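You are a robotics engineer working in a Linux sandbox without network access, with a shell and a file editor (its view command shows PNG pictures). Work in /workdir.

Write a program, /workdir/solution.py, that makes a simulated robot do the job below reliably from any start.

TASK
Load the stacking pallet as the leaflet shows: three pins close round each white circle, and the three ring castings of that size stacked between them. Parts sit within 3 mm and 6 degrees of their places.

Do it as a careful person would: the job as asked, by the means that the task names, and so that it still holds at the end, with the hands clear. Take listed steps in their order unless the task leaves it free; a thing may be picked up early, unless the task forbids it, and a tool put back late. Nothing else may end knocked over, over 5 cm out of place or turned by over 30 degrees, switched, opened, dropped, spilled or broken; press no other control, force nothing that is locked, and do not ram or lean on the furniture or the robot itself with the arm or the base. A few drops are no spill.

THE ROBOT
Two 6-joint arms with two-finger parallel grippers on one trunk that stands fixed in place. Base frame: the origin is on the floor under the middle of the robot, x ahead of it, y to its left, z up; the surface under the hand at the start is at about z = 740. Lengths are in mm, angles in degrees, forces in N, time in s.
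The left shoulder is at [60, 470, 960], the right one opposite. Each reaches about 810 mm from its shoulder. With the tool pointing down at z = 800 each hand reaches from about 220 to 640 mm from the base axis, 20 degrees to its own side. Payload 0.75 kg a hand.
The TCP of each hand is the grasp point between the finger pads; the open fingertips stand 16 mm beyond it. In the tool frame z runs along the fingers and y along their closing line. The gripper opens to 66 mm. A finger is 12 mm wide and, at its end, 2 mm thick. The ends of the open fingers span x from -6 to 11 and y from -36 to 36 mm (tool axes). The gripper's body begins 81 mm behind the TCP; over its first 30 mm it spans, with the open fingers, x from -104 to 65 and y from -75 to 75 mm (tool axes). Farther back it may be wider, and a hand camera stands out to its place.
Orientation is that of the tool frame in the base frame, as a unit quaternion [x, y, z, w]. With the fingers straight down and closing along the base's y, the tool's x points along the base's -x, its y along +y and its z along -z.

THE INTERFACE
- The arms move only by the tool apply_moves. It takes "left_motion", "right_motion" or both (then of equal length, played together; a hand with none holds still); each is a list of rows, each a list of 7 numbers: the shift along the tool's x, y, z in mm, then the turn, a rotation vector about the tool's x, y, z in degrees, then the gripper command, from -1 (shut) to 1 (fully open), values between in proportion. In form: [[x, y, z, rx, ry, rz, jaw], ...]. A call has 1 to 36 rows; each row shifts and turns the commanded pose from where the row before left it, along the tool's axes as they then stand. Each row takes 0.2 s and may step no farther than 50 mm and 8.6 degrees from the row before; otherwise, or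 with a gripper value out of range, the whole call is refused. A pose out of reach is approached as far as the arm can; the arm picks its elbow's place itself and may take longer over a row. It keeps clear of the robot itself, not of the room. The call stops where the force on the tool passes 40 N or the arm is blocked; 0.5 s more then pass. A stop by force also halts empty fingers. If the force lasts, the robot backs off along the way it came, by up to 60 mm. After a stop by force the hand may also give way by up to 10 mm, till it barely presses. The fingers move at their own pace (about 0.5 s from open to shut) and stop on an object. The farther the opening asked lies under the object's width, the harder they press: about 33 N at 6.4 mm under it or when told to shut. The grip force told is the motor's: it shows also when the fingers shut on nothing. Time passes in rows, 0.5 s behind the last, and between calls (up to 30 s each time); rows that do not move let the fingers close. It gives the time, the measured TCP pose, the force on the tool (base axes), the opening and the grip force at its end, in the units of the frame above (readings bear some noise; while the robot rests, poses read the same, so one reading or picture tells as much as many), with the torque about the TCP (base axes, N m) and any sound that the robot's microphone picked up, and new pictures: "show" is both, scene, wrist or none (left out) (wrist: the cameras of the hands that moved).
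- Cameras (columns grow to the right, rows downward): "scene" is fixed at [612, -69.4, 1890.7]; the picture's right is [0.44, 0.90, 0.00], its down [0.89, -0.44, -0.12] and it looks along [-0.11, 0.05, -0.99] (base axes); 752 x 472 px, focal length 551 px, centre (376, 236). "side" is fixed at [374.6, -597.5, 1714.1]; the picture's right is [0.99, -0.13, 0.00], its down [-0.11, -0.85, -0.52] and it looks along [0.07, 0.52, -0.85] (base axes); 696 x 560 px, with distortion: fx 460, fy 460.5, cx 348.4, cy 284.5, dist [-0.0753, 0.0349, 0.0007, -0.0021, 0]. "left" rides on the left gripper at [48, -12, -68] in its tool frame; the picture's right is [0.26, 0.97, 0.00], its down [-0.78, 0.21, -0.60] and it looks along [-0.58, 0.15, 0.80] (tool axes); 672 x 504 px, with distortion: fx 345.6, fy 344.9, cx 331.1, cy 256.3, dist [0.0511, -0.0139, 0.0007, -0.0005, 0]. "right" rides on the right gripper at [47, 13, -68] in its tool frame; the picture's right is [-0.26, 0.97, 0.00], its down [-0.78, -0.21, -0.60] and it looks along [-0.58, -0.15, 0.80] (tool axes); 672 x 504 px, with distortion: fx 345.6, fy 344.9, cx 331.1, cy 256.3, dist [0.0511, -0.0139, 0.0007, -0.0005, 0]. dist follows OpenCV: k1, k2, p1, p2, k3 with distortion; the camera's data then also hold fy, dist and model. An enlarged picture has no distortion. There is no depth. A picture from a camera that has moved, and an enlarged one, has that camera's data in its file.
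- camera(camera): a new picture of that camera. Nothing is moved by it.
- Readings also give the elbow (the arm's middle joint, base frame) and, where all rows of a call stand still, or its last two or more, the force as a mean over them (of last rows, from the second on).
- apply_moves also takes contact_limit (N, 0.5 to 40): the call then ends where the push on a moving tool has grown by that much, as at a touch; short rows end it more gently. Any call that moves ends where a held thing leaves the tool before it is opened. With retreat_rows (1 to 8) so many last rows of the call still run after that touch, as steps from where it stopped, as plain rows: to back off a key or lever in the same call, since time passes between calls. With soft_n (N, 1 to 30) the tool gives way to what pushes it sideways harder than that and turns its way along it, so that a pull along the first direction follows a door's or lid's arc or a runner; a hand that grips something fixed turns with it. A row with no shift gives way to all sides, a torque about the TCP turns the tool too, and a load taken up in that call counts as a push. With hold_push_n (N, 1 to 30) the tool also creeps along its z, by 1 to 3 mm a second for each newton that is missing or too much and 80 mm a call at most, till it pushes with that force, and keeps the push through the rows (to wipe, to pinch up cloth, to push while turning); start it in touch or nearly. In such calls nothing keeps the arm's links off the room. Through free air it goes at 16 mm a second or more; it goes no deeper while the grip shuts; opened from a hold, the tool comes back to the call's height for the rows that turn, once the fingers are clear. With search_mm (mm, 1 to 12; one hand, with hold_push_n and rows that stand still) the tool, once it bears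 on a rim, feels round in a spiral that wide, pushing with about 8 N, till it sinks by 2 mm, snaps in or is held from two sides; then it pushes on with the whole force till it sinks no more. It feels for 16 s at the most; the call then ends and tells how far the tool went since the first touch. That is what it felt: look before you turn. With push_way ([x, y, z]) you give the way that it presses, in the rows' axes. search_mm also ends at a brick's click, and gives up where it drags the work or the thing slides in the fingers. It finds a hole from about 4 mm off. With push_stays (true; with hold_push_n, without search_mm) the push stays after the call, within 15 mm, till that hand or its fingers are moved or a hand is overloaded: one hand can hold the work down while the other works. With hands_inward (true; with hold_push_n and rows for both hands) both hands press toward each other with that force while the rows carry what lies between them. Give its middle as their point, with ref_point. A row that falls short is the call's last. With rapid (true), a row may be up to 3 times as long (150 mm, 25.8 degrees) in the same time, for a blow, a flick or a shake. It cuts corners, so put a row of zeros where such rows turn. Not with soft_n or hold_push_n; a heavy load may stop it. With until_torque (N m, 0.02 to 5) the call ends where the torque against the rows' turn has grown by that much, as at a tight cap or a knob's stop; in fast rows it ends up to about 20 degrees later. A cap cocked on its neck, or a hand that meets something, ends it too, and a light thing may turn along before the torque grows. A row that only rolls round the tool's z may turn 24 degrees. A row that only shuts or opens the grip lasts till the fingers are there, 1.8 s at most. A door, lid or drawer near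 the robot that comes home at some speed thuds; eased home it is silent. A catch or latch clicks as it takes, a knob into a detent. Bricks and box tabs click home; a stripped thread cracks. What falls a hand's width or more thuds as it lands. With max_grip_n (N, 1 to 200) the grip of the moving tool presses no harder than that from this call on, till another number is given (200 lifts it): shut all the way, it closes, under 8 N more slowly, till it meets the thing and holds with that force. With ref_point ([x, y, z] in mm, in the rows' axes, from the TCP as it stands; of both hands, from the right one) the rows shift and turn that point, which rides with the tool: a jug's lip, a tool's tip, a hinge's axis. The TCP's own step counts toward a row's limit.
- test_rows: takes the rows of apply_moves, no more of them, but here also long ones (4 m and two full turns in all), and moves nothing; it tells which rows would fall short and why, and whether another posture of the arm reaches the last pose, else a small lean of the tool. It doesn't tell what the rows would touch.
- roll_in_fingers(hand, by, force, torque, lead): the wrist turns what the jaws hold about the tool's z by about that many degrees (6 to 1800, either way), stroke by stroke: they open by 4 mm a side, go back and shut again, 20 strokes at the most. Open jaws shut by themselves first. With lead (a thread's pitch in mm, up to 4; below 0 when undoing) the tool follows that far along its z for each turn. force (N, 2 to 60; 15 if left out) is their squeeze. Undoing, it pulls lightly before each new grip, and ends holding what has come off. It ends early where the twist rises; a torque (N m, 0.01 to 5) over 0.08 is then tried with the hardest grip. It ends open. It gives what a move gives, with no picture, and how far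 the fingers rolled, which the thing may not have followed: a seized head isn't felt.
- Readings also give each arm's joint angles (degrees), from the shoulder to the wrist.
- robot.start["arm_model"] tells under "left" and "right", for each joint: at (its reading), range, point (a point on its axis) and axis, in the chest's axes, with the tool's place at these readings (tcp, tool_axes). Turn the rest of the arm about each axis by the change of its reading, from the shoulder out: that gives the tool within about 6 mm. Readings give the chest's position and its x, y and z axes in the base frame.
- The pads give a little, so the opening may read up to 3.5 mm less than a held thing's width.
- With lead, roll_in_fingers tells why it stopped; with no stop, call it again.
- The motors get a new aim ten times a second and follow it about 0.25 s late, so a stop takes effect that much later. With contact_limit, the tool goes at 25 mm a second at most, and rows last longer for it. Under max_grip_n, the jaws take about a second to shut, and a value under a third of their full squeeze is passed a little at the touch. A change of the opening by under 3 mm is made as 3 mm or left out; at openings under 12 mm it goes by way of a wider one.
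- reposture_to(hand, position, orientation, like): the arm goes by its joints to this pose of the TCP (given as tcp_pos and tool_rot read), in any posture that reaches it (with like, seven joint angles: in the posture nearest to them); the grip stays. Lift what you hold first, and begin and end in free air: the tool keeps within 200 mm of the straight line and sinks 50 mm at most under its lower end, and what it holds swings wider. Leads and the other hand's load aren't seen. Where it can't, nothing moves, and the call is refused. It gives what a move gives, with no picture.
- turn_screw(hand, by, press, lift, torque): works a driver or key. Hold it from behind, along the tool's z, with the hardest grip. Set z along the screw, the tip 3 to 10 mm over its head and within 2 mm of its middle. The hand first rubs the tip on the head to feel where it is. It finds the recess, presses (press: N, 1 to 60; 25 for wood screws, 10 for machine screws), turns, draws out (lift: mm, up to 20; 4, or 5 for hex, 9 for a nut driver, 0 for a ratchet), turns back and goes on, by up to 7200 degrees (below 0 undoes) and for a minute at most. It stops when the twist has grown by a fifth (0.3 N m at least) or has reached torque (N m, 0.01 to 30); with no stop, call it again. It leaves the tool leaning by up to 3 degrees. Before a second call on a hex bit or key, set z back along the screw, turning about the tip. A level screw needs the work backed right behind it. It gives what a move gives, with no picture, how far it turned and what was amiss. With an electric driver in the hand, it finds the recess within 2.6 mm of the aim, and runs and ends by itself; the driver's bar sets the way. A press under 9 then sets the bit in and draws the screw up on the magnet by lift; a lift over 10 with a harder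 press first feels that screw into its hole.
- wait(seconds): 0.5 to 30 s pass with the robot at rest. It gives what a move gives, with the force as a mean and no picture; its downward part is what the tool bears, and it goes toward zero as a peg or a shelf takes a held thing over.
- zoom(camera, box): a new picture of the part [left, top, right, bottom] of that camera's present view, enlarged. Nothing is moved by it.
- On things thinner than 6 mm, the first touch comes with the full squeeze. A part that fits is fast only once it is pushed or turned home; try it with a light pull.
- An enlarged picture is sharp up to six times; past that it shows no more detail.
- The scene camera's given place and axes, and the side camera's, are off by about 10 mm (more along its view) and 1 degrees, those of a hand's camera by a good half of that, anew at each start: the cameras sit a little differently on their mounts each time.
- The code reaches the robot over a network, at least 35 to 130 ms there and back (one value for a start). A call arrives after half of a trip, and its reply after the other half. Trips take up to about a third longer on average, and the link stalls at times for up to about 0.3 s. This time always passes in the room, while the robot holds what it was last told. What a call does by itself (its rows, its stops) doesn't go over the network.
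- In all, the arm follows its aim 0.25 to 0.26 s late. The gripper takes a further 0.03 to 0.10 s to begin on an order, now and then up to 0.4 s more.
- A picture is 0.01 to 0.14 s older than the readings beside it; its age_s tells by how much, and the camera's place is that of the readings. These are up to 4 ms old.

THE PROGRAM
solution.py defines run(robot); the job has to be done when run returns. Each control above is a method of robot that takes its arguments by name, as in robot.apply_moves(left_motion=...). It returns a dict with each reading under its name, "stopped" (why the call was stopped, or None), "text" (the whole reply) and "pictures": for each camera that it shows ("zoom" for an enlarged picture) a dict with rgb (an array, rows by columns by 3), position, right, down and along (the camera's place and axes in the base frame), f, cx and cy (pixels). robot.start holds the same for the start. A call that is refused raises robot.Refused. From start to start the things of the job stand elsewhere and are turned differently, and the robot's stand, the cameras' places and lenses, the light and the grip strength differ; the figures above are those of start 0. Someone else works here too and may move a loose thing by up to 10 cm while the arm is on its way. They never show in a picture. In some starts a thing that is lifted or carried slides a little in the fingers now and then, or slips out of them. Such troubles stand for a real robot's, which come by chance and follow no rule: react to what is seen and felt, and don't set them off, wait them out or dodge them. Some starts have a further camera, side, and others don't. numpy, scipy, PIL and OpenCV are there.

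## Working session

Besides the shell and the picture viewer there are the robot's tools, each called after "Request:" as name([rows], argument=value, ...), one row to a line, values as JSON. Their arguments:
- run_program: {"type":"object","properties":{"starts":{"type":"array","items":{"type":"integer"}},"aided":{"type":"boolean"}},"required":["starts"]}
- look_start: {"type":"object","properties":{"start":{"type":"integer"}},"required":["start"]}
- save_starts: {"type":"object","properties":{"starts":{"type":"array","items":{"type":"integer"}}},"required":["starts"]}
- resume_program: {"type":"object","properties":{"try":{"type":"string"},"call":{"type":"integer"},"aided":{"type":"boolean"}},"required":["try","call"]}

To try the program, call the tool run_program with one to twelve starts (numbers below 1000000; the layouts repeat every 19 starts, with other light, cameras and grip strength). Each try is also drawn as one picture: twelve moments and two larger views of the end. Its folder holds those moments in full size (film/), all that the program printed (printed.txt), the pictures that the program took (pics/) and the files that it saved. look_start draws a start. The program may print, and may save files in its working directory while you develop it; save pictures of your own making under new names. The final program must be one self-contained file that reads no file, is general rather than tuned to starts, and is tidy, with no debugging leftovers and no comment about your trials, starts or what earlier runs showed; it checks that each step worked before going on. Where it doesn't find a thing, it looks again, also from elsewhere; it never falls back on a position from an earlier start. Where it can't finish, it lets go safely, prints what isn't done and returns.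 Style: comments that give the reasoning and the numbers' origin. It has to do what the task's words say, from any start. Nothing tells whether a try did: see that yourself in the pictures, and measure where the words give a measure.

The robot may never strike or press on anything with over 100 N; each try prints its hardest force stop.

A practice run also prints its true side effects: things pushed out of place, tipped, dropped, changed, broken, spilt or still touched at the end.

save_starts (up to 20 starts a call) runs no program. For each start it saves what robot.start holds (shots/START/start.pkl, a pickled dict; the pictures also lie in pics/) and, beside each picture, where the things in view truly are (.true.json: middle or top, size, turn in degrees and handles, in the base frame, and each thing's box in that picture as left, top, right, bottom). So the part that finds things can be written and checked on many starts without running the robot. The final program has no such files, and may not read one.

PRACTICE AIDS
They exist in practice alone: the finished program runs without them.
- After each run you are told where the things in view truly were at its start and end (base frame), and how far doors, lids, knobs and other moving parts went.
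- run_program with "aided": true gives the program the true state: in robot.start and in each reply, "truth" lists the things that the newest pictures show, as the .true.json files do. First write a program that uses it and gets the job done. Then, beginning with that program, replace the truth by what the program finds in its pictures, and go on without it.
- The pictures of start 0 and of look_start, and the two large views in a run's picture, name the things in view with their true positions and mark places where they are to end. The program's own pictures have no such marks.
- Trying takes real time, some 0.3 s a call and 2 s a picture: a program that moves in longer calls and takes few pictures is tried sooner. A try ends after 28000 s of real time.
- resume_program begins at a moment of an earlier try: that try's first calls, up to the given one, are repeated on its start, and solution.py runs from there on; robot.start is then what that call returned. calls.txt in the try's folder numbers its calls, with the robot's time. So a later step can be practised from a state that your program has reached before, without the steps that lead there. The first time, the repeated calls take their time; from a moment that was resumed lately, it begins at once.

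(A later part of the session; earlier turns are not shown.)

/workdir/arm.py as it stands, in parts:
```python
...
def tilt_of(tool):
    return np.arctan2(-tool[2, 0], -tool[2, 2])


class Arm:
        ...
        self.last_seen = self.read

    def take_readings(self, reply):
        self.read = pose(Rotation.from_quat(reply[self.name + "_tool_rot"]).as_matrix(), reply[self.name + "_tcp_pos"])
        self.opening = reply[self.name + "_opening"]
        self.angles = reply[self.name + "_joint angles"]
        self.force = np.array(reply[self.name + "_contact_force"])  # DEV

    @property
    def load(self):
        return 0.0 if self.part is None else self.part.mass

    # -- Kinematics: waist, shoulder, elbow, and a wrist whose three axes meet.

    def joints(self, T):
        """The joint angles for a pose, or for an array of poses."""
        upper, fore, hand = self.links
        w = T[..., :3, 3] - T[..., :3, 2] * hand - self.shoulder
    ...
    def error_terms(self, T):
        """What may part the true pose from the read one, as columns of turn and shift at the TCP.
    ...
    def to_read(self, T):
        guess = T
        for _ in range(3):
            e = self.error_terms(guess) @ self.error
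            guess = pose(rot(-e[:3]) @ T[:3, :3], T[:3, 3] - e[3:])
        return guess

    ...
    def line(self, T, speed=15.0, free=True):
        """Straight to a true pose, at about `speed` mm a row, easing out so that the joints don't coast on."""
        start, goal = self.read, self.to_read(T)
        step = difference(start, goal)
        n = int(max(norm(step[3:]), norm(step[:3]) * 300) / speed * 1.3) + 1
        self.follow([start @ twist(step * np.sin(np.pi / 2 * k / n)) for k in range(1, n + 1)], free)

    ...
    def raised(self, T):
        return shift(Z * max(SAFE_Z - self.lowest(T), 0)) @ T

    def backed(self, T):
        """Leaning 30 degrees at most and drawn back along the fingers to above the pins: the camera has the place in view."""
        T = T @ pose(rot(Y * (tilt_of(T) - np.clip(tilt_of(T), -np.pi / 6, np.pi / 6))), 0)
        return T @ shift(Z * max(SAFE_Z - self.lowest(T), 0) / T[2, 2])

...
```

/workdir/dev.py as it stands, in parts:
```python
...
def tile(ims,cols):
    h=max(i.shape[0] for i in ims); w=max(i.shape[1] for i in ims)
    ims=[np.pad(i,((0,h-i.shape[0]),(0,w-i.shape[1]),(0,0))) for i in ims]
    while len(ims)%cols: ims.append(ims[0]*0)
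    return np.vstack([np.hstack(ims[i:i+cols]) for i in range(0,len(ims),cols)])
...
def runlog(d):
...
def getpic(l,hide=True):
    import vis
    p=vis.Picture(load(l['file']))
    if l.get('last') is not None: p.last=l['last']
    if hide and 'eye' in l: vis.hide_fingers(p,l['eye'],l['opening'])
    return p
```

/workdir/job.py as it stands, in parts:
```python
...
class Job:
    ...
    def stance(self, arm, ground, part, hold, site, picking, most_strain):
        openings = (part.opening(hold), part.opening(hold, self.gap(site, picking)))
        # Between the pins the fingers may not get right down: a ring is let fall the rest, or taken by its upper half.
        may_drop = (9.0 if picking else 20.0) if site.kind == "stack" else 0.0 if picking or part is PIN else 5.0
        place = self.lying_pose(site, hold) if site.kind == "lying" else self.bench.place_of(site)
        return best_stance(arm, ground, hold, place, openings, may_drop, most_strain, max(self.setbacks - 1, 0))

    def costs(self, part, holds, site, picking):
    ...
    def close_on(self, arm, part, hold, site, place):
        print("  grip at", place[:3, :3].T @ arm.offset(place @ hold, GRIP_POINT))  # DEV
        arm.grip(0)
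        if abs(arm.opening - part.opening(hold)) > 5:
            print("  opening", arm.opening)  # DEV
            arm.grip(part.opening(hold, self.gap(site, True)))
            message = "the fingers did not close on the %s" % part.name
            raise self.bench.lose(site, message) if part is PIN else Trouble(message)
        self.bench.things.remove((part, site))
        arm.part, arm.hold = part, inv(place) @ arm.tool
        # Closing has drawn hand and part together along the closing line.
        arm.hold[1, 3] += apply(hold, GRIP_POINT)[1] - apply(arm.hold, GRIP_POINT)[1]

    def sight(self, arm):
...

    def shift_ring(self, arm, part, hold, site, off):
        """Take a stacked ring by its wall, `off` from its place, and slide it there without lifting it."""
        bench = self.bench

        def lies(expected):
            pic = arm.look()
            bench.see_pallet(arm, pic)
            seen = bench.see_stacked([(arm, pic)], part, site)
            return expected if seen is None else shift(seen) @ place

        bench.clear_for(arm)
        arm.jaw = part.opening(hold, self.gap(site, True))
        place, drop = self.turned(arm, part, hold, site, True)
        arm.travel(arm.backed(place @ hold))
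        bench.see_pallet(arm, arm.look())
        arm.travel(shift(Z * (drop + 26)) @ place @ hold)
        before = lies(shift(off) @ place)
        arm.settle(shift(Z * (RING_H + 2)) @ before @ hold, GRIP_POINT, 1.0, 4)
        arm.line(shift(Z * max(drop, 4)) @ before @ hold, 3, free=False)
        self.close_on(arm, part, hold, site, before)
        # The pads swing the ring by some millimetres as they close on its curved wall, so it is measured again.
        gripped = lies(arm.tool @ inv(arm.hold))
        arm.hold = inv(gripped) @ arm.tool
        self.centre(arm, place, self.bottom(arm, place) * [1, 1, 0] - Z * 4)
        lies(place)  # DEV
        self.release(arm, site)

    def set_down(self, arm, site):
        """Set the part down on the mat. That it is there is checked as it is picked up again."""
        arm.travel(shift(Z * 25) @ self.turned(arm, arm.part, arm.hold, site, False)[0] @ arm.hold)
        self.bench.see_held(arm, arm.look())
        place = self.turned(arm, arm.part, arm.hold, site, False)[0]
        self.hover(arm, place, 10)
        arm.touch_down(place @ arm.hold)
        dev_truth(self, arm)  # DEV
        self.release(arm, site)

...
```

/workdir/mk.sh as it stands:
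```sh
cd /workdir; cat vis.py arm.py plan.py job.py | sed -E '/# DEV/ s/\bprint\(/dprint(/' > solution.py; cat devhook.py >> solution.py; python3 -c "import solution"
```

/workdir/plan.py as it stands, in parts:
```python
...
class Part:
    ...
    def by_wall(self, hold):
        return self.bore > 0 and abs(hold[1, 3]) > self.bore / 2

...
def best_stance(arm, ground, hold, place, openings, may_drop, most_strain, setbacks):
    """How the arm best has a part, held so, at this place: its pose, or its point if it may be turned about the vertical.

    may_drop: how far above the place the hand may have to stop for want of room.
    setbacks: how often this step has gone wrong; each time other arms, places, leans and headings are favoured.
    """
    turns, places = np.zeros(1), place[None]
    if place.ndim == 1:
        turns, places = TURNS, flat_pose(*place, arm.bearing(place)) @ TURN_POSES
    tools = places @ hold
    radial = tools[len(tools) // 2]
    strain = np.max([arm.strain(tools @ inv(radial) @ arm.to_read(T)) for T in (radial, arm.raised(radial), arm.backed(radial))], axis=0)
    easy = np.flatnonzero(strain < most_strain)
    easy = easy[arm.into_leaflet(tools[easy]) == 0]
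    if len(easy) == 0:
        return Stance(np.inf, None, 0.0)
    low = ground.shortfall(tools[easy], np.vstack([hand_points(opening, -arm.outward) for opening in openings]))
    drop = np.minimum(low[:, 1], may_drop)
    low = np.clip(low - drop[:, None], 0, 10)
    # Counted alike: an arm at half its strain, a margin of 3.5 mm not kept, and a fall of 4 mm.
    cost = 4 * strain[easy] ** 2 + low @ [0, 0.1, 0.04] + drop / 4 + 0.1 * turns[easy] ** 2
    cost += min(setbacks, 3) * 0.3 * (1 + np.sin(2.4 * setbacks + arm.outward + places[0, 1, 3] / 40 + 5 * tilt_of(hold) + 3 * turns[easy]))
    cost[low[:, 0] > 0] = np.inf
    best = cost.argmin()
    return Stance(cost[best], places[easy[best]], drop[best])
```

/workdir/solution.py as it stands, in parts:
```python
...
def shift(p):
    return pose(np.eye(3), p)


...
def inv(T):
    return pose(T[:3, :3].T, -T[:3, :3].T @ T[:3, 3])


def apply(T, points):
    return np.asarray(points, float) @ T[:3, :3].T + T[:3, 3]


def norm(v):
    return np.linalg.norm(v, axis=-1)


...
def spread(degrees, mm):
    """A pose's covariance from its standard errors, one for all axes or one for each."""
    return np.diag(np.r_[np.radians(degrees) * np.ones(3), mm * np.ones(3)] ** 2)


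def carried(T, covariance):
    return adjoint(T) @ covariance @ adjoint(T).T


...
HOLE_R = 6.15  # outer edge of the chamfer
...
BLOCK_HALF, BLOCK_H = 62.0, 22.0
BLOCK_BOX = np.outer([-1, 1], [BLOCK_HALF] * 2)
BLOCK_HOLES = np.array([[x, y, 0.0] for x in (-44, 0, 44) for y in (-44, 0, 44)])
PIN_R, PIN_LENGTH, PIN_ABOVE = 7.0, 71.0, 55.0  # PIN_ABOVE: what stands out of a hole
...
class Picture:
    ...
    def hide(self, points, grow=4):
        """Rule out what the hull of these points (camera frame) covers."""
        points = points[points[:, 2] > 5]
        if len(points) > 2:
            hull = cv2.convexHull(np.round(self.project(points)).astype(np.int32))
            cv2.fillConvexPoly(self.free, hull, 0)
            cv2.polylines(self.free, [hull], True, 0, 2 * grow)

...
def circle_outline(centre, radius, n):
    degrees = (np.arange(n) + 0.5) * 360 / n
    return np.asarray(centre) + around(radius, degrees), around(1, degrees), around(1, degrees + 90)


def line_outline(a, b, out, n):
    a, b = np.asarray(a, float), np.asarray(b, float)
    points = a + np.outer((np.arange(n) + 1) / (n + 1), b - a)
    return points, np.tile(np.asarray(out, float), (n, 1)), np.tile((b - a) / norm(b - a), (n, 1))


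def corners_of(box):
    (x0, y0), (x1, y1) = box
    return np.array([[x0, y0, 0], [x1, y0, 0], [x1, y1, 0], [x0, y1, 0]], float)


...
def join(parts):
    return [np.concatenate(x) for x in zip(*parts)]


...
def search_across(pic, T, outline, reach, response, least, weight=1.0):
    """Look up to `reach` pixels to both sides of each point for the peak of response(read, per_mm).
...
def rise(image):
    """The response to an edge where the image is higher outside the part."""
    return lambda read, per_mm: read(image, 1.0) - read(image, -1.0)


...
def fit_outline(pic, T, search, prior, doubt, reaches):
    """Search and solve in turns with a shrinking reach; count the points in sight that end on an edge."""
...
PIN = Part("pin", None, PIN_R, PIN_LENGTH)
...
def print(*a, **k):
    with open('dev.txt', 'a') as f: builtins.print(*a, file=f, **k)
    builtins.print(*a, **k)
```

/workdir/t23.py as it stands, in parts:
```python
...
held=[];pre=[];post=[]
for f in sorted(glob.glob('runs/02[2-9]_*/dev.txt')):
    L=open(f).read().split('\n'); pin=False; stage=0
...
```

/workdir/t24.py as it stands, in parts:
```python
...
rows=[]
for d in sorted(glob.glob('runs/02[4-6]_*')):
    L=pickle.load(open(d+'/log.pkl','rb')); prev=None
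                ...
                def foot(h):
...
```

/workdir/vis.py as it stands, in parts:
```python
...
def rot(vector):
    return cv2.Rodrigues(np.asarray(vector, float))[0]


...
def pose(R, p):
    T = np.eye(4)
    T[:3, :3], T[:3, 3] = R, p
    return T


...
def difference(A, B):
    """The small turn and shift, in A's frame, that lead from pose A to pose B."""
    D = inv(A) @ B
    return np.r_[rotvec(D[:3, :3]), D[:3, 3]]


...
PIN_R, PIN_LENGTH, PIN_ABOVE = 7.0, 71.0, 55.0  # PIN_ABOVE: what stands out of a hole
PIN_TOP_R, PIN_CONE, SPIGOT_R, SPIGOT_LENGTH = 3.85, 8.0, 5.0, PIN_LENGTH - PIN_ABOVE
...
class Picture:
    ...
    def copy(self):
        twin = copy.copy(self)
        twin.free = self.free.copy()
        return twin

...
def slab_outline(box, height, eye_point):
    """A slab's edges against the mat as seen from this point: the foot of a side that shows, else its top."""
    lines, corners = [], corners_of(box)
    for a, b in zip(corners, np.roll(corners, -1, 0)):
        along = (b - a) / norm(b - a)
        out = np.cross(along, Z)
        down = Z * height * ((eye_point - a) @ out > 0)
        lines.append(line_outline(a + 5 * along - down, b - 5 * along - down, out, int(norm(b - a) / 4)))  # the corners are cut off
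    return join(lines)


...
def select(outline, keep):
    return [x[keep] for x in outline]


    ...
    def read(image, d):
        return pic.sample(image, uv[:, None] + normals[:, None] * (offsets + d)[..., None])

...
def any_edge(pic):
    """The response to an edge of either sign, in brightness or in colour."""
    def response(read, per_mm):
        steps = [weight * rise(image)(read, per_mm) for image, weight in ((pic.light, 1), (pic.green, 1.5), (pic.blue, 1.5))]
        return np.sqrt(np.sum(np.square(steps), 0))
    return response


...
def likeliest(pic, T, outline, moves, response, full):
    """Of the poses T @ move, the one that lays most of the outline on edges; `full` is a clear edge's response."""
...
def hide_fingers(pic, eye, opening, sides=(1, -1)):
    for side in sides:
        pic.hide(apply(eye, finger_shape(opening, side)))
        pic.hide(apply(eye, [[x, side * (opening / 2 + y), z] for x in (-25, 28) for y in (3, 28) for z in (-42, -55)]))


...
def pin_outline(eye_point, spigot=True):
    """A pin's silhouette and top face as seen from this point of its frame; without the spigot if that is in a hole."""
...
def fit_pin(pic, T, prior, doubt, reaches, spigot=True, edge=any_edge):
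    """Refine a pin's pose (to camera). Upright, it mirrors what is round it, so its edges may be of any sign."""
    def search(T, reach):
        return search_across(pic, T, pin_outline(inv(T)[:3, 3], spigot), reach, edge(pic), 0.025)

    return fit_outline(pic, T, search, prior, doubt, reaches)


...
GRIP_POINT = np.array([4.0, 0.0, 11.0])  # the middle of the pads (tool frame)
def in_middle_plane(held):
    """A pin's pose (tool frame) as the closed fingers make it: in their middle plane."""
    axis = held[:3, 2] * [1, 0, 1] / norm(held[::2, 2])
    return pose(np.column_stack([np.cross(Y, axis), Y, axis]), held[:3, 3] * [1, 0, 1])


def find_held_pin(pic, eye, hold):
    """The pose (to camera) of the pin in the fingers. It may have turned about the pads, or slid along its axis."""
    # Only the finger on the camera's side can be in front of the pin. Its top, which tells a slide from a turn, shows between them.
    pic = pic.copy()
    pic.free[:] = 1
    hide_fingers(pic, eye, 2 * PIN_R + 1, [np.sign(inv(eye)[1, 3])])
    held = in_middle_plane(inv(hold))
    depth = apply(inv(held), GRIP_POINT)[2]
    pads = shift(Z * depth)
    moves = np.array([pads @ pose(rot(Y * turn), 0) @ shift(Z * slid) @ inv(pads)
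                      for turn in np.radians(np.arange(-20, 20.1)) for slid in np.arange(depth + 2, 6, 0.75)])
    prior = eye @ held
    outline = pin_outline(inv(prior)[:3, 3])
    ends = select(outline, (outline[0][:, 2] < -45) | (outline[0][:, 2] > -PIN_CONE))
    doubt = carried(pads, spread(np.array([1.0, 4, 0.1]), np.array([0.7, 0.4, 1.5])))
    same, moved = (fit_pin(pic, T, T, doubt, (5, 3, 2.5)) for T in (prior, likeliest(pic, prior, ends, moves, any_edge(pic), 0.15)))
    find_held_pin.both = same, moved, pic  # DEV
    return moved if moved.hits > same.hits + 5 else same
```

View /workdir/v/a.png

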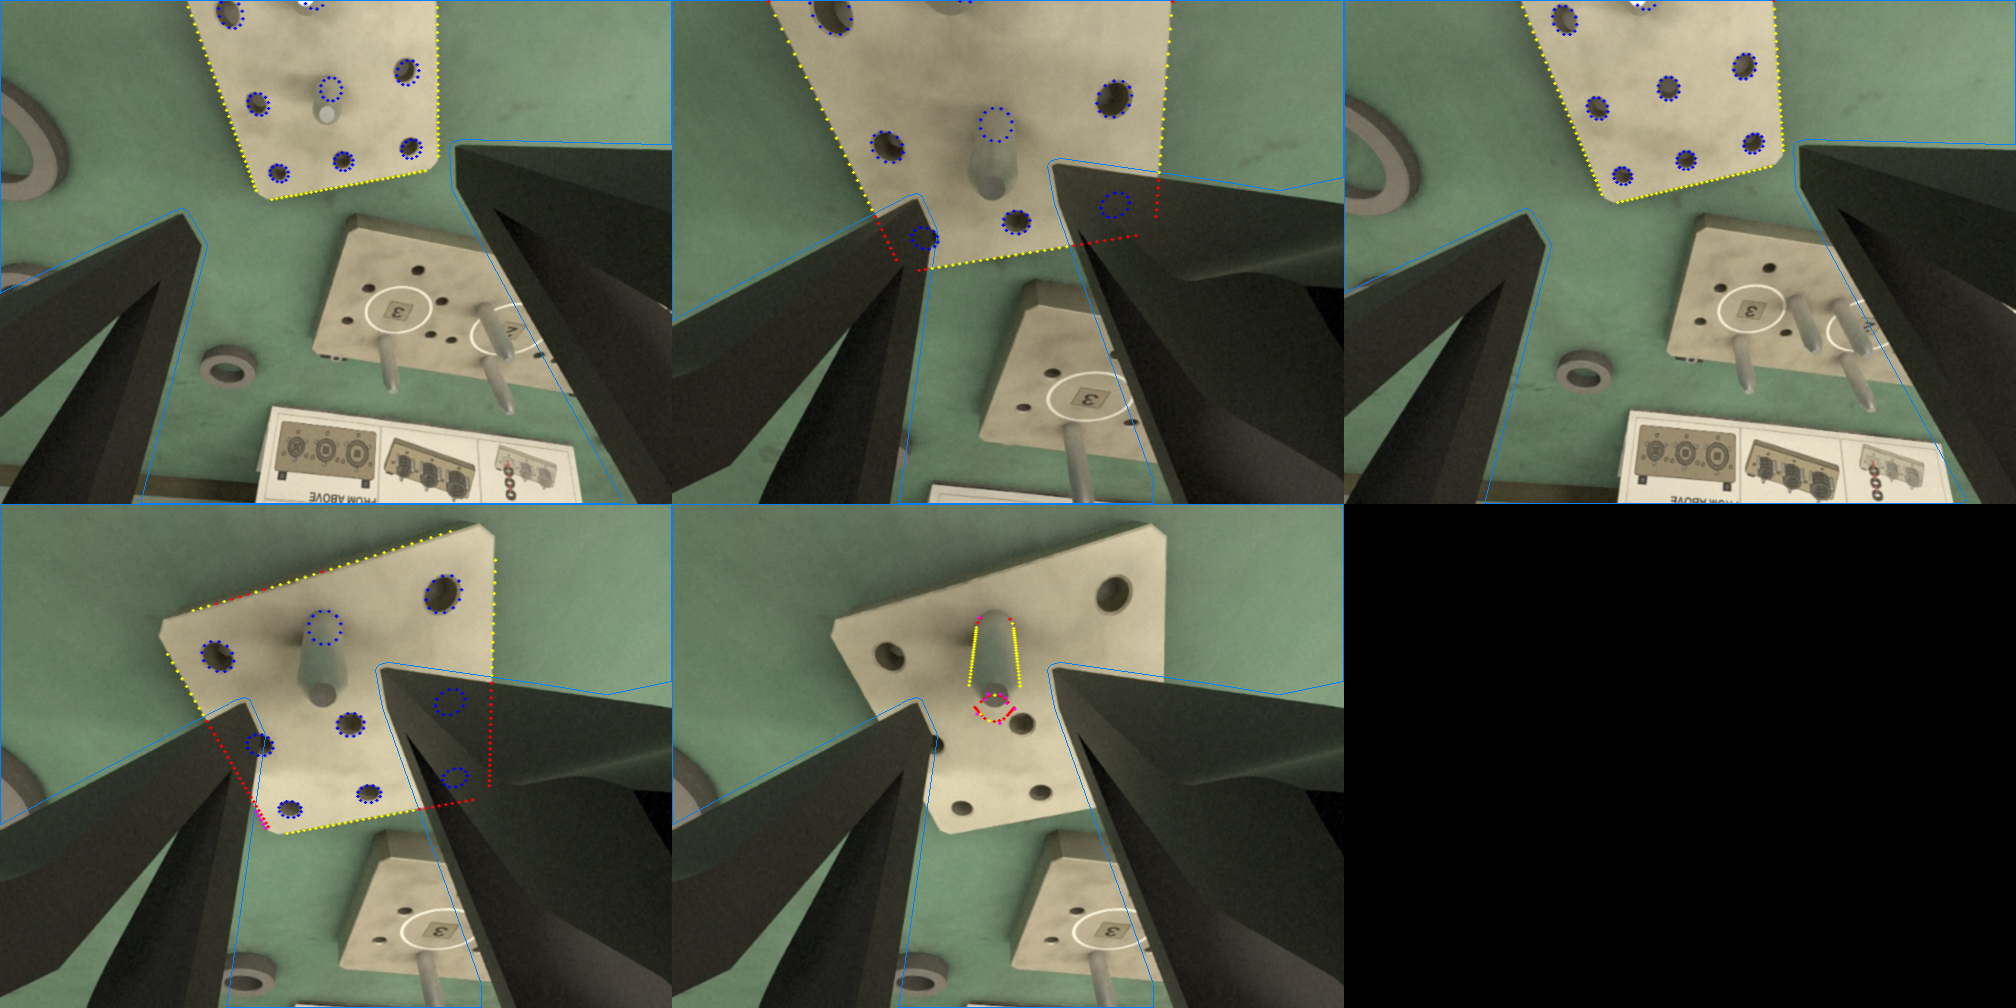

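```bash
cd /workdir && cat > t25.py <<'E'
from dev import *
import solution as S, sys
from solution import *
np.set_printoptions(precision=1,suppress=True)
def slab(box, height, eye_point, lo=0.03, hi=0.27):
    lines, corners = [], corners_of(box)
    for a, b in zip(corners, np.roll(corners, -1, 0)):
        along = (b - a) / norm(b - a)
        out = np.cross(along, Z)
        facing=(eye_point - a) @ out/eye_point[2]
        down = Z * height * (facing > 0)
        if not lo<facing<hi:
            lines.append(line_outline(a + 5 * along - down, b - 5 * along - down, out, int(norm(b - a) / 4)))
    return join(lines)
def rims(pic,T,holes,reach):
    points,out,along=circle_outline([0,0,0],HOLE_R,20)
    points,out,along=(holes[:,None]+points).reshape(-1,3),np.tile(out,(len(holes),1)),np.tile(along,(len(holes),1))
    sight=points-inv(T)[:3,3]; facing=np.sum(sight*out,1)/norm(sight)
    points=points-(Z+out)*(facing>0)[:,None]
    return search_across(pic,T,(points,out,along),reach,rise(pic.light),0.12,np.where(facing<-0.15,0.5,0.1))
E=[]
for d in sorted(glob.glob('runs/02[4-6]_*')):
    L=runlog(d); taken=[]; plans=[l.split() for l in open(d+'/dev.txt') if l.startswith('plan pin') and ' block ' in l]
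    order=[int(p[p.index('block')+1]) for p in plans]
    B=[l for l in L if l['tag']=='block']
    if len(B)!=18 or len(order)!=9: print('skip',d,len(B),len(order)); continue
    for k in range(9):
        l=B[2*k+1]; p=getpic(l); cam=l['tool']@inv(l['eye']); prior=inv(cam)@l['B']
        for h in order[k:]:
            p.hide(apply(prior@shift(BLOCK_HOLES[h]+Z*PIN_ABOVE),PIN.pieces[0]*[1,1,55/71]))
        holes=BLOCK_HOLES[order[:k]].reshape(-1,3)
        doubt=carried(inv(l['B'])@shift(l['tool'][:3,3]),spread(0.7,2.5))+spread(0.3,0.5)
        g=BLOCK_HOLES[order[k]]+Z*29
        F=[fit_outline(p,prior,s,prior,doubt,(10,5,2.5)) for s in (
            lambda T,r: search_across(p,T,slab(BLOCK_BOX,BLOCK_H,inv(T)[:3,3],1,0),r,rise(p.green),0.06),
            lambda T,r: search_across(p,T,slab(BLOCK_BOX,BLOCK_H,inv(T)[:3,3]),r,rise(p.green),0.06),
            lambda T,r: join([search_across(p,T,slab(BLOCK_BOX,BLOCK_H,inv(T)[:3,3]),r,rise(p.green),0.06),rims(p,T,holes,r)]))]
        e=[apply(inv(prior)@f.pose,g)-g for f in F]
        E.append([k,*[norm(x) for x in e],norm(e[0]-e[2]),norm(e[1]-e[2]),*[f.share for f in F],*[f.hits for f in F]])
        if max(E[-1][1:6])>2.0 or F[2].share<0.72 or F[1].hits<20: print(d[5:],k,e,['%d %.2f'%(f.hits,f.share) for f in F])
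E=np.array(E); np.set_printoptions(precision=2); print(len(E)); print(np.percentile(E,[0,5,50,90,99,100],axis=0))
E
python3 t25.py
```

```text
024_start1 2 [array([ 0.4, -0.2,  0.6]), array([ 0.4, -0.2,  0.6]), array([ 0.4, -0.2,  0.6])] ['13 1.00', '13 1.00', '13 1.00']
024_start12 0 [array([-2.7,  0. , -0.3]), array([-0.9, -0.1,  1. ]), array([-0.9, -0.1,  1. ])] ['20 0.67', '8 1.00', '8 1.00']
024_start12 1 [array([-0.2,  0.1, -1.1]), array([-0.2,  0.1, -1.1]), array([-0.2,  0.1, -1.1])] ['22 0.67', '22 0.67', '22 0.67']
024_start12 3 [array([ 0.6, -0.4, -0.4]), array([ 0.6, -0.4, -0.4]), array([ 0.7, -0.2, -0.7])] ['14 0.67', '14 0.67', '26 0.74']
024_start13 0 [array([ 0.1,  0.9, -0.8]), array([-0.1,  1. , -0.7]), array([-0.1,  1. , -0.7])] ['39 0.91', '18 0.82', '18 0.82']
024_start13 2 [array([ 0.2, -1.7, -0.1]), array([ 0.2, -1.7, -0.1]), array([ 0.2, -1.7, -0.1])] ['12 0.71', '12 0.71', '12 0.71']
024_start13 5 [array([-1.1,  1.6, -1.3]), array([-1.1,  1.6, -1.3]), array([-1.1,  1.6, -1.2])] ['46 0.71', '46 0.71', '120 0.83']
024_start13 8 [array([-1.2,  2.2, -0. ]), array([-0.5,  0.4, -0.3]), array([-0.7,  0. , -0.1])] ['68 0.77', '19 0.61', '106 0.88']
024_start14 0 [array([-0.7,  0.4, -0.9]), array([ 0.1, -0.1, -0.2]), array([ 0.1, -0.1, -0.2])] ['38 0.73', '7 0.35', '7 0.35']
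024_start14 1 [array([-0.2,  1. , -0.1]), array([0.4, 0.7, 0.4]), array([0.4, 0.7, 0.4])] ['24 1.00', '6 1.00', '6 1.00']
024_start14 2 [array([-0. ,  0.4,  0.4]), array([-0. ,  0.4,  0.4]), array([-0. ,  0.4,  0.4])] ['15 1.00', '15 1.00', '15 1.00']
024_start18 2 [array([-0.3,  0. , -0.2]), array([-0.3,  0. , -0.2]), array([-0.3,  0. , -0.2])] ['13 0.72', '13 0.72', '13 0.72']
024_start18 3 [array([ 0.1, -0.5, -0.9]), array([ 0.1, -0.5, -0.9]), array([ 0.1, -0.5, -0.9])] ['19 0.79', '19 0.79', '42 0.76']
024_start18 5 [array([-0.5,  0.8,  0.3]), array([-0.5,  0.8,  0.3]), array([-0.5,  0.8,  0.3])] ['22 0.71', '22 0.71', '22 0.71']
024_start2 0 [array([-0.4,  1.2, -0.4]), array([-0.2,  0.6, -0.8]), array([-0.2,  0.6, -0.8])] ['21 1.00', '7 1.00', '7 1.00']
024_start2 1 [array([-0.1,  0.4, -0.1]), array([-0. ,  0.2, -0.2]), array([-0. ,  0.2, -0.2])] ['15 1.00', '14 1.00', '14 1.00']
024_start2 2 [array([-2.3, -3. , -2.2]), array([-2.3, -3. , -2.2]), array([-2.4, -3. , -2.2])] ['16 0.94', '16 0.94', '17 0.53']
024_start2 3 [array([1.1, 3. , 1. ]), array([1.1, 3. , 1. ]), array([1.4, 2.4, 0.6])] ['21 0.84', '21 0.84', '49 0.86']
024_start4 2 [array([-0.9,  0.3,  0.3]), array([-0.9,  0.3,  0.3]), array([-0.9,  0.3,  0.3])] ['11 0.58', '11 0.58', '11 0.58']
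024_start4 4 [array([-0.8, -1. , -0.8]), array([-0.8, -1. , -0.8]), array([-0.8, -2.4, -0.8])] ['38 0.79', '38 0.79', '84 0.79']
024_start4 5 [array([-0.5, -2.1, -0.4]), array([-0.5, -2.1, -0.4]), array([-0.3, -3.1, -0.3])] ['44 0.96', '44 0.96', '99 0.88']
024_start6 2 [array([-0.1, -0.7,  0.8]), array([-0.1, -0.7,  0.8]), array([-0.1, -0.7,  0.8])] ['13 1.00', '13 1.00', '13 1.00']
skip runs/024_start7 20 10
024_start8 2 [array([-0.5,  0.2, -0.6]), array([-0.5,  0.2, -0.6]), array([-0.5,  0.2, -0.6])] ['10 0.77', '10 0.77', '10 0.77']
024_start9 0 [array([-0. , -0. ,  1.1]), array([ 0.5, -0.1,  0.8]), array([ 0.5, -0.1,  0.8])] ['31 0.86', '12 0.67', '12 0.67']
024_start9 1 [array([ 0.3, -0.1, -0.7]), array([ 0.3, -0.1, -0.7]), array([ 0.3, -0.1, -0.7])] ['15 0.75', '15 0.75', '15 0.75']
024_start9 2 [array([ 0.3, -0. ,  0.2]), array([ 0.3, -0. ,  0.2]), array([ 0.3, -0. ,  0.2])] ['19 0.95', '19 0.95', '19 0.95']
024_start9 3 [array([ 0.3,  0. , -0.9]), array([ 0.3,  0. , -0.9]), array([ 0.2, -0.1, -1. ])] ['19 0.56', '19 0.56', '33 0.62']
024_start9 5 [array([0.7, 0.4, 0.1]), array([0.7, 0.4, 0.1]), array([0.7, 0.4, 0.1])] ['18 0.86', '18 0.86', '18 0.86']
024_start9 6 [array([-0.1, -0.5,  0.2]), array([-0.1, -0.5,  0.2]), array([-0. , -0.5,  0.1])] ['15 0.71', '15 0.71', '17 0.59']
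025_start1 2 [array([ 0.4, -0. ,  0.4]), array([ 0.4, -0. ,  0.4]), array([ 0.4, -0. ,  0.4])] ['12 1.00', '12 1.00', '12 1.00']
025_start12 0 [array([-2.3, -0.1, -0.1]), array([-0.8, -0.1,  0.9]), array([-0.8, -0.1,  0.9])] ['19 0.66', '7 0.88', '7 0.88']
025_start12 1 [array([-0.7,  0. , -1.1]), array([-0.7,  0. , -1.1]), array([-0.7,  0. , -1.1])] ['17 0.59', '17 0.59', '17 0.59']
025_start12 2 [array([-0.2,  0.3, -0.5]), array([-0.2,  0.3, -0.5]), array([-0.2,  0.4, -0.5])] ['17 0.85', '17 0.85', '19 0.86']
025_start12 3 [array([ 0.1, -0.3, -0.5]), array([ 0.1, -0.3, -0.5]), array([ 0.2, -0.3, -0.7])] ['13 0.65', '13 0.65', '30 0.77']
025_start14 0 [array([-0.7,  1.5, -1. ]), array([-0.7,  1.5, -1. ]), array([-0.7,  1.5, -1. ])] ['40 0.70', '10 0.37', '10 0.37']
025_start14 1 [array([-0.1,  1. , -0.5]), array([0.6, 0.6, 0. ]), array([0.6, 0.6, 0. ])] ['24 1.00', '6 1.00', '6 1.00']
025_start14 2 [array([0. , 0.1, 0.1]), array([0. , 0.1, 0.1]), array([0. , 0.1, 0.1])] ['15 1.00', '15 1.00', '15 1.00']
025_start14 3 [array([-1.4,  1.7,  0.3]), array([-1.4,  1.7,  0.3]), array([-1.6,  1.7,  0.3])] ['36 1.00', '36 1.00', '63 0.95']
025_start14 7 [array([-0.7,  1.2, -0.6]), array([-0.7,  1.2, -0.6]), array([-0.5,  1.3, -0.4])] ['36 0.97', '36 0.97', '50 0.65']
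025_start17 0 [array([-0.5,  0.4, -1.3]), array([ 0.1,  0.5, -1. ]), array([ 0.1,  0.5, -1. ])] ['37 0.73', '9 0.43', '9 0.43']
025_start17 1 [array([ 0.5, -1. , -0.1]), array([ 0.1, -0.3,  0.3]), array([ 0.1, -0.3,  0.3])] ['27 1.00', '8 1.00', '8 1.00']
025_start17 3 [array([ 0.1, -0.1, -0.1]), array([ 0.1, -0.1, -0.1]), array([ 0.8,  0.3, -0.4])] ['16 1.00', '16 1.00', '25 0.86']
025_start17 7 [array([-1.5,  2.3, -2. ]), array([-0.6, -0.4, -0.2]), array([-0.3, -3. ,  0.5])] ['34 0.87', '32 1.00', '107 0.88']
025_start3 4 [array([-0.1,  0.4,  0. ]), array([-0.1,  0.4,  0. ]), array([-0. ,  0.4,  0.1])] ['44 1.00', '44 1.00', '60 0.71']
025_start6 2 [array([0.3, 0.1, 0.3]), array([0.3, 0.1, 0.3]), array([0.3, 0.1, 0.3])] ['14 1.00', '14 1.00', '14 1.00']
025_start8 2 [array([-0.2, -0. , -0.1]), array([-0.2, -0. , -0.1]), array([-0.2, -0. , -0.1])] ['9 0.75', '9 0.75', '9 0.75']
025_start9 2 [array([-0.6,  0.4,  0. ]), array([ 0. , -0. , -0.1]), array([-0.7,  0.7, -0.5])] ['31 0.69', '12 0.46', '50 0.60']
025_start9 3 [array([ 0.8, -0.9, -1. ]), array([ 0.8, -0.9, -1. ]), array([ 0.7, -1. , -1.1])] ['22 0.63', '22 0.63', '38 0.69']
025_start9 4 [array([ 0.4, -0. ,  0.4]), array([ 0.4, -0. ,  0.4]), array([ 0.4, -0. ,  0.4])] ['19 0.73', '19 0.73', '19 0.73']
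025_start9 5 [array([0.7, 0.2, 0.2]), array([0.7, 0.2, 0.2]), array([0.7, 0.2, 0.2])] ['18 0.90', '18 0.90', '18 0.90']
025_start9 6 [array([-0. , -0.8,  0.4]), array([-0. , -0.8,  0.4]), array([ 0.3, -1.1,  0. ])] ['17 0.74', '17 0.74', '18 0.58']
026_start19 0 [array([-1.1,  0.3,  0.2]), array([-0.5,  0.1, -0.2]), array([-0.5,  0.1, -0.2])] ['37 0.82', '18 0.72', '18 0.72']
026_start19 2 [array([ 0.3, -0. ,  0.2]), array([ 0.3, -0. ,  0.2]), array([ 0.3, -0. ,  0.2])] ['7 0.50', '7 0.50', '7 0.50']
026_start20 2 [array([-0.1, -0.4,  0.4]), array([-0.1, -0.4,  0.4]), array([-0.1, -0.4,  0.4])] ['12 1.00', '12 1.00', '12 1.00']
026_start21 0 [array([-0.3,  0.3, -0.5]), array([-0.2,  0.2, -0.5]), array([-0.2,  0.2, -0.5])] ['19 1.00', '7 1.00', '7 1.00']
026_start21 1 [array([ 0.2, -0.1,  0.2]), array([ 0.2, -0.1,  0.2]), array([ 0.2, -0.1,  0.2])] ['14 1.00', '14 1.00', '14 1.00']
026_start21 3 [array([0.7, 0.2, 0.5]), array([0.7, 0.2, 0.5]), array([0.8, 0.6, 0.4])] ['18 0.86', '18 0.86', '47 0.92']
026_start21 5 [array([0.2, 0.1, 0. ]), array([0.2, 0.1, 0. ]), array([ 0.2,  0.5, -0.5])] ['33 1.00', '33 1.00', '51 0.70']
026_start22 4 [array([ 0.1,  0.3, -0.2]), array([ 0.1,  0.3, -0.2]), array([ 0.1,  0.1, -0.2])] ['41 1.00', '41 1.00', '56 0.69']
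026_start22 5 [array([ 0.4, -0. , -0.2]), array([ 0.4, -0. , -0.2]), array([ 0.5,  0.1, -0.2])] ['46 0.98', '46 0.98', '70 0.65']
026_start22 8 [array([ 4.3, -0.7, -0.5]), array([-0. , -0.8, -0.4]), array([ 0.5, -0.7, -0.4])] ['69 0.85', '51 1.00', '144 0.93']
026_start23 2 [array([-0.1,  0.1,  0.1]), array([-0.1,  0.1,  0.1]), array([-0.1,  0.1,  0.1])] ['8 0.50', '8 0.50', '8 0.50']
026_start23 4 [array([-0.4, -1.8, -0.7]), array([-0.4, -1.8, -0.7]), array([-0.3, -2.5, -0.6])] ['33 0.82', '33 0.82', '62 0.76']
026_start23 7 [array([-1.1,  0.5, -0.1]), array([-1.1,  0.5, -0.1]), array([-1.2,  0.4, -0.2])] ['27 0.79', '27 0.79', '49 0.66']
026_start24 1 [array([-0. ,  0.1, -1.1]), array([-0. ,  0.1, -1.1]), array([-0. ,  0.1, -1.1])] ['16 0.84', '16 0.84', '16 0.84']
026_start24 2 [array([-0.2, -0.1, -0.2]), array([-0.2, -0.1, -0.2]), array([ 0.4, -0.7, -0.5])] ['17 1.00', '17 1.00', '25 0.86']
026_start24 3 [array([-0.3, -0.2,  0.1]), array([-0.3, -0.2,  0.1]), array([-0.3, -0.2,  0.1])] ['16 0.80', '16 0.80', '16 0.80']
026_start25 2 [array([-0.5, -0. , -0.4]), array([-0.5, -0. , -0.4]), array([-0.5, -0. , -0.4])] ['13 1.00', '13 1.00', '13 1.00']
026_start25 7 [array([ 0.2, -0.1,  0.6]), array([ 0.2, -0.1,  0.6]), array([ 0.2, -0.2,  0.5])] ['44 1.00', '44 1.00', '58 0.69']
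026_start26 0 [array([-2.3, -0. , -2.9]), array([ 1. ,  0. , -0.9]), array([ 1. ,  0. , -0.9])] ['31 0.46', '1 0.03', '1 0.03']
026_start26 1 [array([-0.7, -0.2, -1.2]), array([ 0.3, -0.1, -0.5]), array([ 0.3, -0.1, -0.5])] ['31 1.00', '11 1.00', '11 1.00']
026_start26 3 [array([ 3.6,  0.5, -2. ]), array([ 3.6,  0.5, -2. ]), array([ 3.8,  0.5, -2.1])] ['39 1.00', '39 1.00', '60 0.94']
026_start26 6 [array([ 2.5,  0.8, -0.1]), array([ 2.5,  0.8, -0.1]), array([ 2.8,  0.8, -0.1])] ['55 1.00', '55 1.00', '125 0.93']
243
[[  0.     0.08   0.07   0.08   0.     0.     0.46   0.03   0.03   7.     1.     1.  ]
 [  0.     0.3    0.26   0.34   0.     0.     0.69   0.65   0.63  13.1    9.1    9.1 ]
 [  4.     0.87   0.8    0.9    0.19   0.12   0.97   0.97   0.86  36.    32.    50.  ]
 [  8.     1.64   1.48   1.69   0.85   0.77   1.     1.     1.    63.    53.   119.2 ]
 [  8.     4.     3.07   3.07   3.12   1.65   1.     1.     1.    85.    77.58 161.34]
 [  8.     4.4    4.4    4.42   5.98   2.71   1.03   1.03   1.    91.    85.   175.  ]]
```

```bash
cd /workdir && cp vis.py old/vis_026.py && cp job.py old/job_026.py && cp plan.py old/plan_026.py && cp arm.py old/arm_026.py && python3 - <<'E'
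def sub(f,a,b):
    s=open(f).read(); assert s.count(a)==1,(f,a,s.count(a)); open(f,'w').write(s.replace(a,b))
sub('vis.py','''        down = Z * height * ((eye_point - a) @ out > 0)
        lines.append(line_outline(a + 5 * along - down, b - 5 * along - down, out, int(norm(b - a) / 4)))  # the corners are cut off
''','''        shows = (eye_point - a) @ out / eye_point[2]
        down = Z * height * (shows > 0)
        # Of a side that shows as a strip under 12 pixels wide, the top may be taken for the foot. The corners are cut off.
        if not 0.03 < shows < 0.27:
            lines.append(line_outline(a + 5 * along - down, b - 5 * along - down, out, int(norm(b - a) / 4)))
''')
s=open('vis.py').read()
a=s.index('def find_held_pin')
s=s[:a]+'''def find_held_pin(pic, eye, hold):
    """The pose (to camera) of the pin in the fingers. It may have turned about the pads, slid along its axis, or lie off their middle."""
    # Only the finger on the camera's side can be in front of the pin. Its top, which tells a slide from a turn, shows between them.
    pic = pic.copy()
    pic.free[:] = 1
    hide_fingers(pic, eye, 2 * PIN_R + 1, [np.sign(inv(eye)[1, 3])])
    held = in_middle_plane(inv(hold))
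    depth = apply(inv(held), GRIP_POINT)[2]
    pads, prior = shift(Z * depth), eye @ held
    outline = pin_outline(inv(prior)[:3, 3])
    ends = select(outline, (outline[0][:, 2] < -45) | (outline[0][:, 2] > -PIN_CONE))
    doubt = carried(pads, spread(np.array([1.0, 4, 0.1]), np.array([0.7, 0.4, 1.5])))
    turns = np.array([pads @ pose(rot(Y * turn), 0) for turn in np.radians(np.arange(-20, 20.1))])
    guesses = [prior]
    for points, offsets in ((ends, [0]), (outline, [-4.5, -3, -1.5, 1.5, 3, 4.5])):
        slides = np.array([shift([x, 0, slid - depth]) for x in offsets for slid in np.arange(depth + 2, 6, 0.75)])
        guesses.append(likeliest(pic, prior, points, (turns[:, None] @ slides).reshape(-1, 4, 4), any_edge(pic), 0.15))
    fits = [fit_pin(pic, T, T, doubt, (5, 3, 2.5)) for T in guesses]
    find_held_pin.both = fits  # DEV
    # Seen nearly end on, these moves look much alike: the less likely one must fit clearly better.
    return fits[np.argmax([fit.hits - handicap for fit, handicap in zip(fits, (0, 5, 9))])]
'''
open('vis.py','w').write(s)

sub('arm.py','''    @property
    def tool(self):''','''    def rough_reads(self, tools):
        """As to_read for a smooth series of poses, from the errors at five of them."""
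        marks = np.unique(np.linspace(0, len(tools) - 1, 5).astype(int))
        errors = np.array([self.error_terms(T) @ self.error for T in tools[marks]])
        e = np.column_stack([np.interp(np.arange(len(tools)), marks, column) for column in errors.T])
        reads = tools.copy()
        reads[:, :3, :3] = Rotation.from_rotvec(-e[:, :3]).as_matrix() @ tools[:, :3, :3]
        reads[:, :3, 3] -= e[:, 3:]
        return reads

    @property
    def tool(self):''')
sub('plan.py','''    radial = tools[len(tools) // 2]
    strain = np.max([arm.strain(tools @ inv(radial) @ arm.to_read(T)) for T in (radial, arm.raised(radial), arm.backed(radial))], axis=0)
''','''    reads, tool = arm.rough_reads(tools), tools[0]
    strain = np.max([arm.strain(reads @ inv(tool) @ T) for T in (tool, arm.raised(tool), arm.backed(tool))], axis=0)
''')

sub('job.py','''        may_drop = (9.0 if picking else 20.0) if site.kind == "stack" else 0.0 if picking or part is PIN else 5.0
''','''        # Beside what is laid on the mat the fingertips may touch first.
        may_drop = 5.0 * (not picking and (part is not PIN or site.kind == "lying"))
        if site.kind == "stack":
            may_drop = 9.0 if picking else 20.0
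''')
sub('job.py','''        # Between the pins the fingers may not get right down: a ring is let fall the rest, or taken by its upper half.
        # Beside what is laid on the mat the fingertips may touch first.
        may_drop = 5.0 * (not picking and (part is not PIN or site.kind == "lying"))
        if site.kind == "stack":
''','''        # Beside what is laid on the mat the fingertips may touch first.
        may_drop = 5.0 * (not picking and (part is not PIN or site.kind == "lying"))
        if site.kind == "stack":
            # Between the pins the fingers may not get right down: a ring is let fall the rest, or taken by its upper half.
''')
sub('job.py','''        # Closing has drawn hand and part together along the closing line.
        arm.hold[1, 3] += apply(hold, GRIP_POINT)[1] - apply(arm.hold, GRIP_POINT)[1]
''','''        # Closing has drawn hand and part together along the closing line. It also swings a ring that is
        # held by its curved wall, until the pads lie on its diameter (measured: to within 1 mm of this).
        pads = apply(arm.hold, GRIP_POINT)
        arm.hold[1, 3] += apply(hold, GRIP_POINT)[1] - pads[1]
        if part.by_wall(hold):
            arm.hold[0, 3] += 3.5 * tilt_of(hold) - 0.6 - pads[0]
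''')
s=open('job.py').read()
a=s.index("    def shift_ring(self"); b=s.index("    def set_down(self")
o=open('old/job_025.py').read()
s=s[:a]+o[o.index("    def shift_ring(self"):o.index("    def set_down(self")]+s[b:]
open('job.py','w').write(s)
E
sh mk.sh && cat > t26.py <<'E'
from dev import *
import solution as S, sys, time
from solution import *
np.set_printoptions(precision=1,suppress=True)
first=[];n=0;t0=time.time();ch=0
for d in sorted(glob.glob('runs/02[4-6]_*')):
    L=runlog(d); prev=None; k=-1
    for l in L:
        if l['tag']=='held':
            k+=1
            if l['part']=='pin':
                p=S.Picture(load(l['file'])); fit=find_held_pin(p,l['eye'],l['hold']); F=find_held_pin.both; n+=1
                prior=l['eye']@in_middle_plane(inv(l['hold']))
                g=apply(l['hold'],GRIP_POINT)*[0,0,1]
                off=apply(inv(prior)@fit.pose,g)-g
                if prev in('pin','bypin'): first.append([*off,fit.share])
                if fit is F[2] or fit.share<0.62:
                    print(d[5:],k,[f.hits for f in F],'%.2f'%fit.share,'off',off,'turn %.1f'%np.degrees(difference(prior,fit.pose)[1]))
        prev=l['tag']
first=np.array(first); print(n,(time.time()-t0)/n,len(first)); print(np.percentile(first,[0,1,5,50,95,99,100],axis=0))
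E
python3 t26.py
```

```text
024_start2 3 [30, 51, 58] 0.67 off [ -0.2  -0.1 -16.3] turn -4.2
024_start2 12 [58, 56, 69] 0.86 off [-4.2 -0.   0.6] turn -5.7
024_start2 13 [62, 62, 73] 0.91 off [-3.5  0.   1.1] turn -3.5
024_start2 24 [51, 57, 65] 0.84 off [ 2.2  0.1 -0.6] turn -0.7
024_start4 0 [33, 36, 34] 0.55 off [ 0.3 -0.1 -2.1] turn -3.5
024_start8 3 [29, 39, 51] 0.62 off [ 3.8  0.2 -3.3] turn -5.4
025_start14 5 [61, 61, 72] 0.91 off [ 1.5  0.3 -1.3] turn 1.0
025_start9 18 [59, 63, 72] 0.85 off [ 1.3 -0.2  0.2] turn 2.1
026_start21 21 [59, 61, 74] 0.88 off [ 2.  -0.3 -1.8] turn 0.8
026_start21 23 [61, 61, 71] 0.85 off [ 1.5 -0.4 -1. ] turn 1.3
026_start22 30 [26, 32, 57] 0.70 off [-4. -0. -0.] turn -0.7
026_start22 31 [33, 33, 64] 0.78 off [-4. -0.  0.] turn -0.8
026_start22 32 [24, 37, 62] 0.76 off [-4.1 -0.   0. ] turn -0.7
026_start22 33 [36, 30, 61] 0.74 off [-4.1 -0.   0.5] turn 3.4
026_start22 34 [42, 42, 59] 0.72 off [-4.1 -0.   0.4] turn 3.5
026_start22 35 [39, 37, 68] 0.83 off [-4.1 -0.   0.8] turn 4.2
026_start22 36 [37, 49, 55] 0.64 off [-4.8 -0.  -5. ] turn 1.7
026_start22 37 [38, 36, 60] 0.74 off [-4.1 -0.   1. ] turn 6.1
026_start22 38 [39, 36, 65] 0.80 off [-4.1 -0.   1. ] turn 6.0
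026_start22 39 [30, 43, 63] 0.77 off [-4.2  0.   1.4] turn 10.1
026_start22 40 [30, 42, 65] 0.79 off [-4.  -0.   0.9] turn 10.3
026_start22 41 [33, 42, 67] 0.82 off [-4.1  0.   1.1] turn 10.1
026_start22 42 [37, 37, 69] 0.85 off [-4.2 -0.   1.4] turn 18.6
026_start22 43 [33, 35, 69] 0.85 off [-4.2 -0.   1.4] turn 18.6
026_start22 44 [30, 34, 42] 0.53 off [-4.9 -0.   0.7] turn 21.7
026_start22 45 [31, 36, 45] 0.52 off [-7.8 -0.1 -7.3] turn 19.1
026_start23 0 [54, 53, 64] 0.78 off [ 2.  -0.2 -0.9] turn -0.1
911 0.3014867002171036 296
[[ -4.2  -0.5 -17.    0.6]
 [ -0.9  -0.4  -3.9   0.7]
 [ -0.4  -0.2  -1.1   0.7]
 [  0.5  -0.   -0.2   0.8]
 [  1.1   0.2   0.7   0.9]
 [  2.    0.3   1.2   1. ]
 [  3.8   0.3   2.2   1. ]]
```

```bash
cd /workdir && ls && cat mk.sh && cat sm.sh && wc -l vis.py arm.py plan.py job.py devhook.py solution.py
```

```text
arm.py
arm0.py
dev.py
dev.txt
devhook.py
exp.py
exp2.py
exp_drop.py
exp_old.py
job.py
keep.py
layouts.pkl
mk.sh
o1.txt
o2.txt
old
pics
plan.py
runs
shots
sm.sh
solution.py
start0
t1.py
t10.py
t11.py
t12.py
t13.py
t14.py
t15.py
t16.py
t17.py
t18.py
t19.py
t2.py
t20.py
t21.py
t22.py
t23.py
t24.py
t25.py
t26.py
t3.py
t4.py
t5.py
t6.py
t7.py
t8.py
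t9.py
v
vis.py
cd /workdir; cat vis.py arm.py plan.py job.py | sed -E '/# DEV/ s/\bprint\(/dprint(/' > solution.py; cat devhook.py >> solution.py; python3 -c "import solution"
for f in "$@"; do echo "== $f"; grep -E "^[A-Za-z]|loose|TRUE|standing\?|opening" $f/dev.txt | cut -c1-190; done
   789 vis.py
   352 arm.py
   157 plan.py
   899 job.py
    51 devhook.py
  2248 solution.py
  4496 total
```

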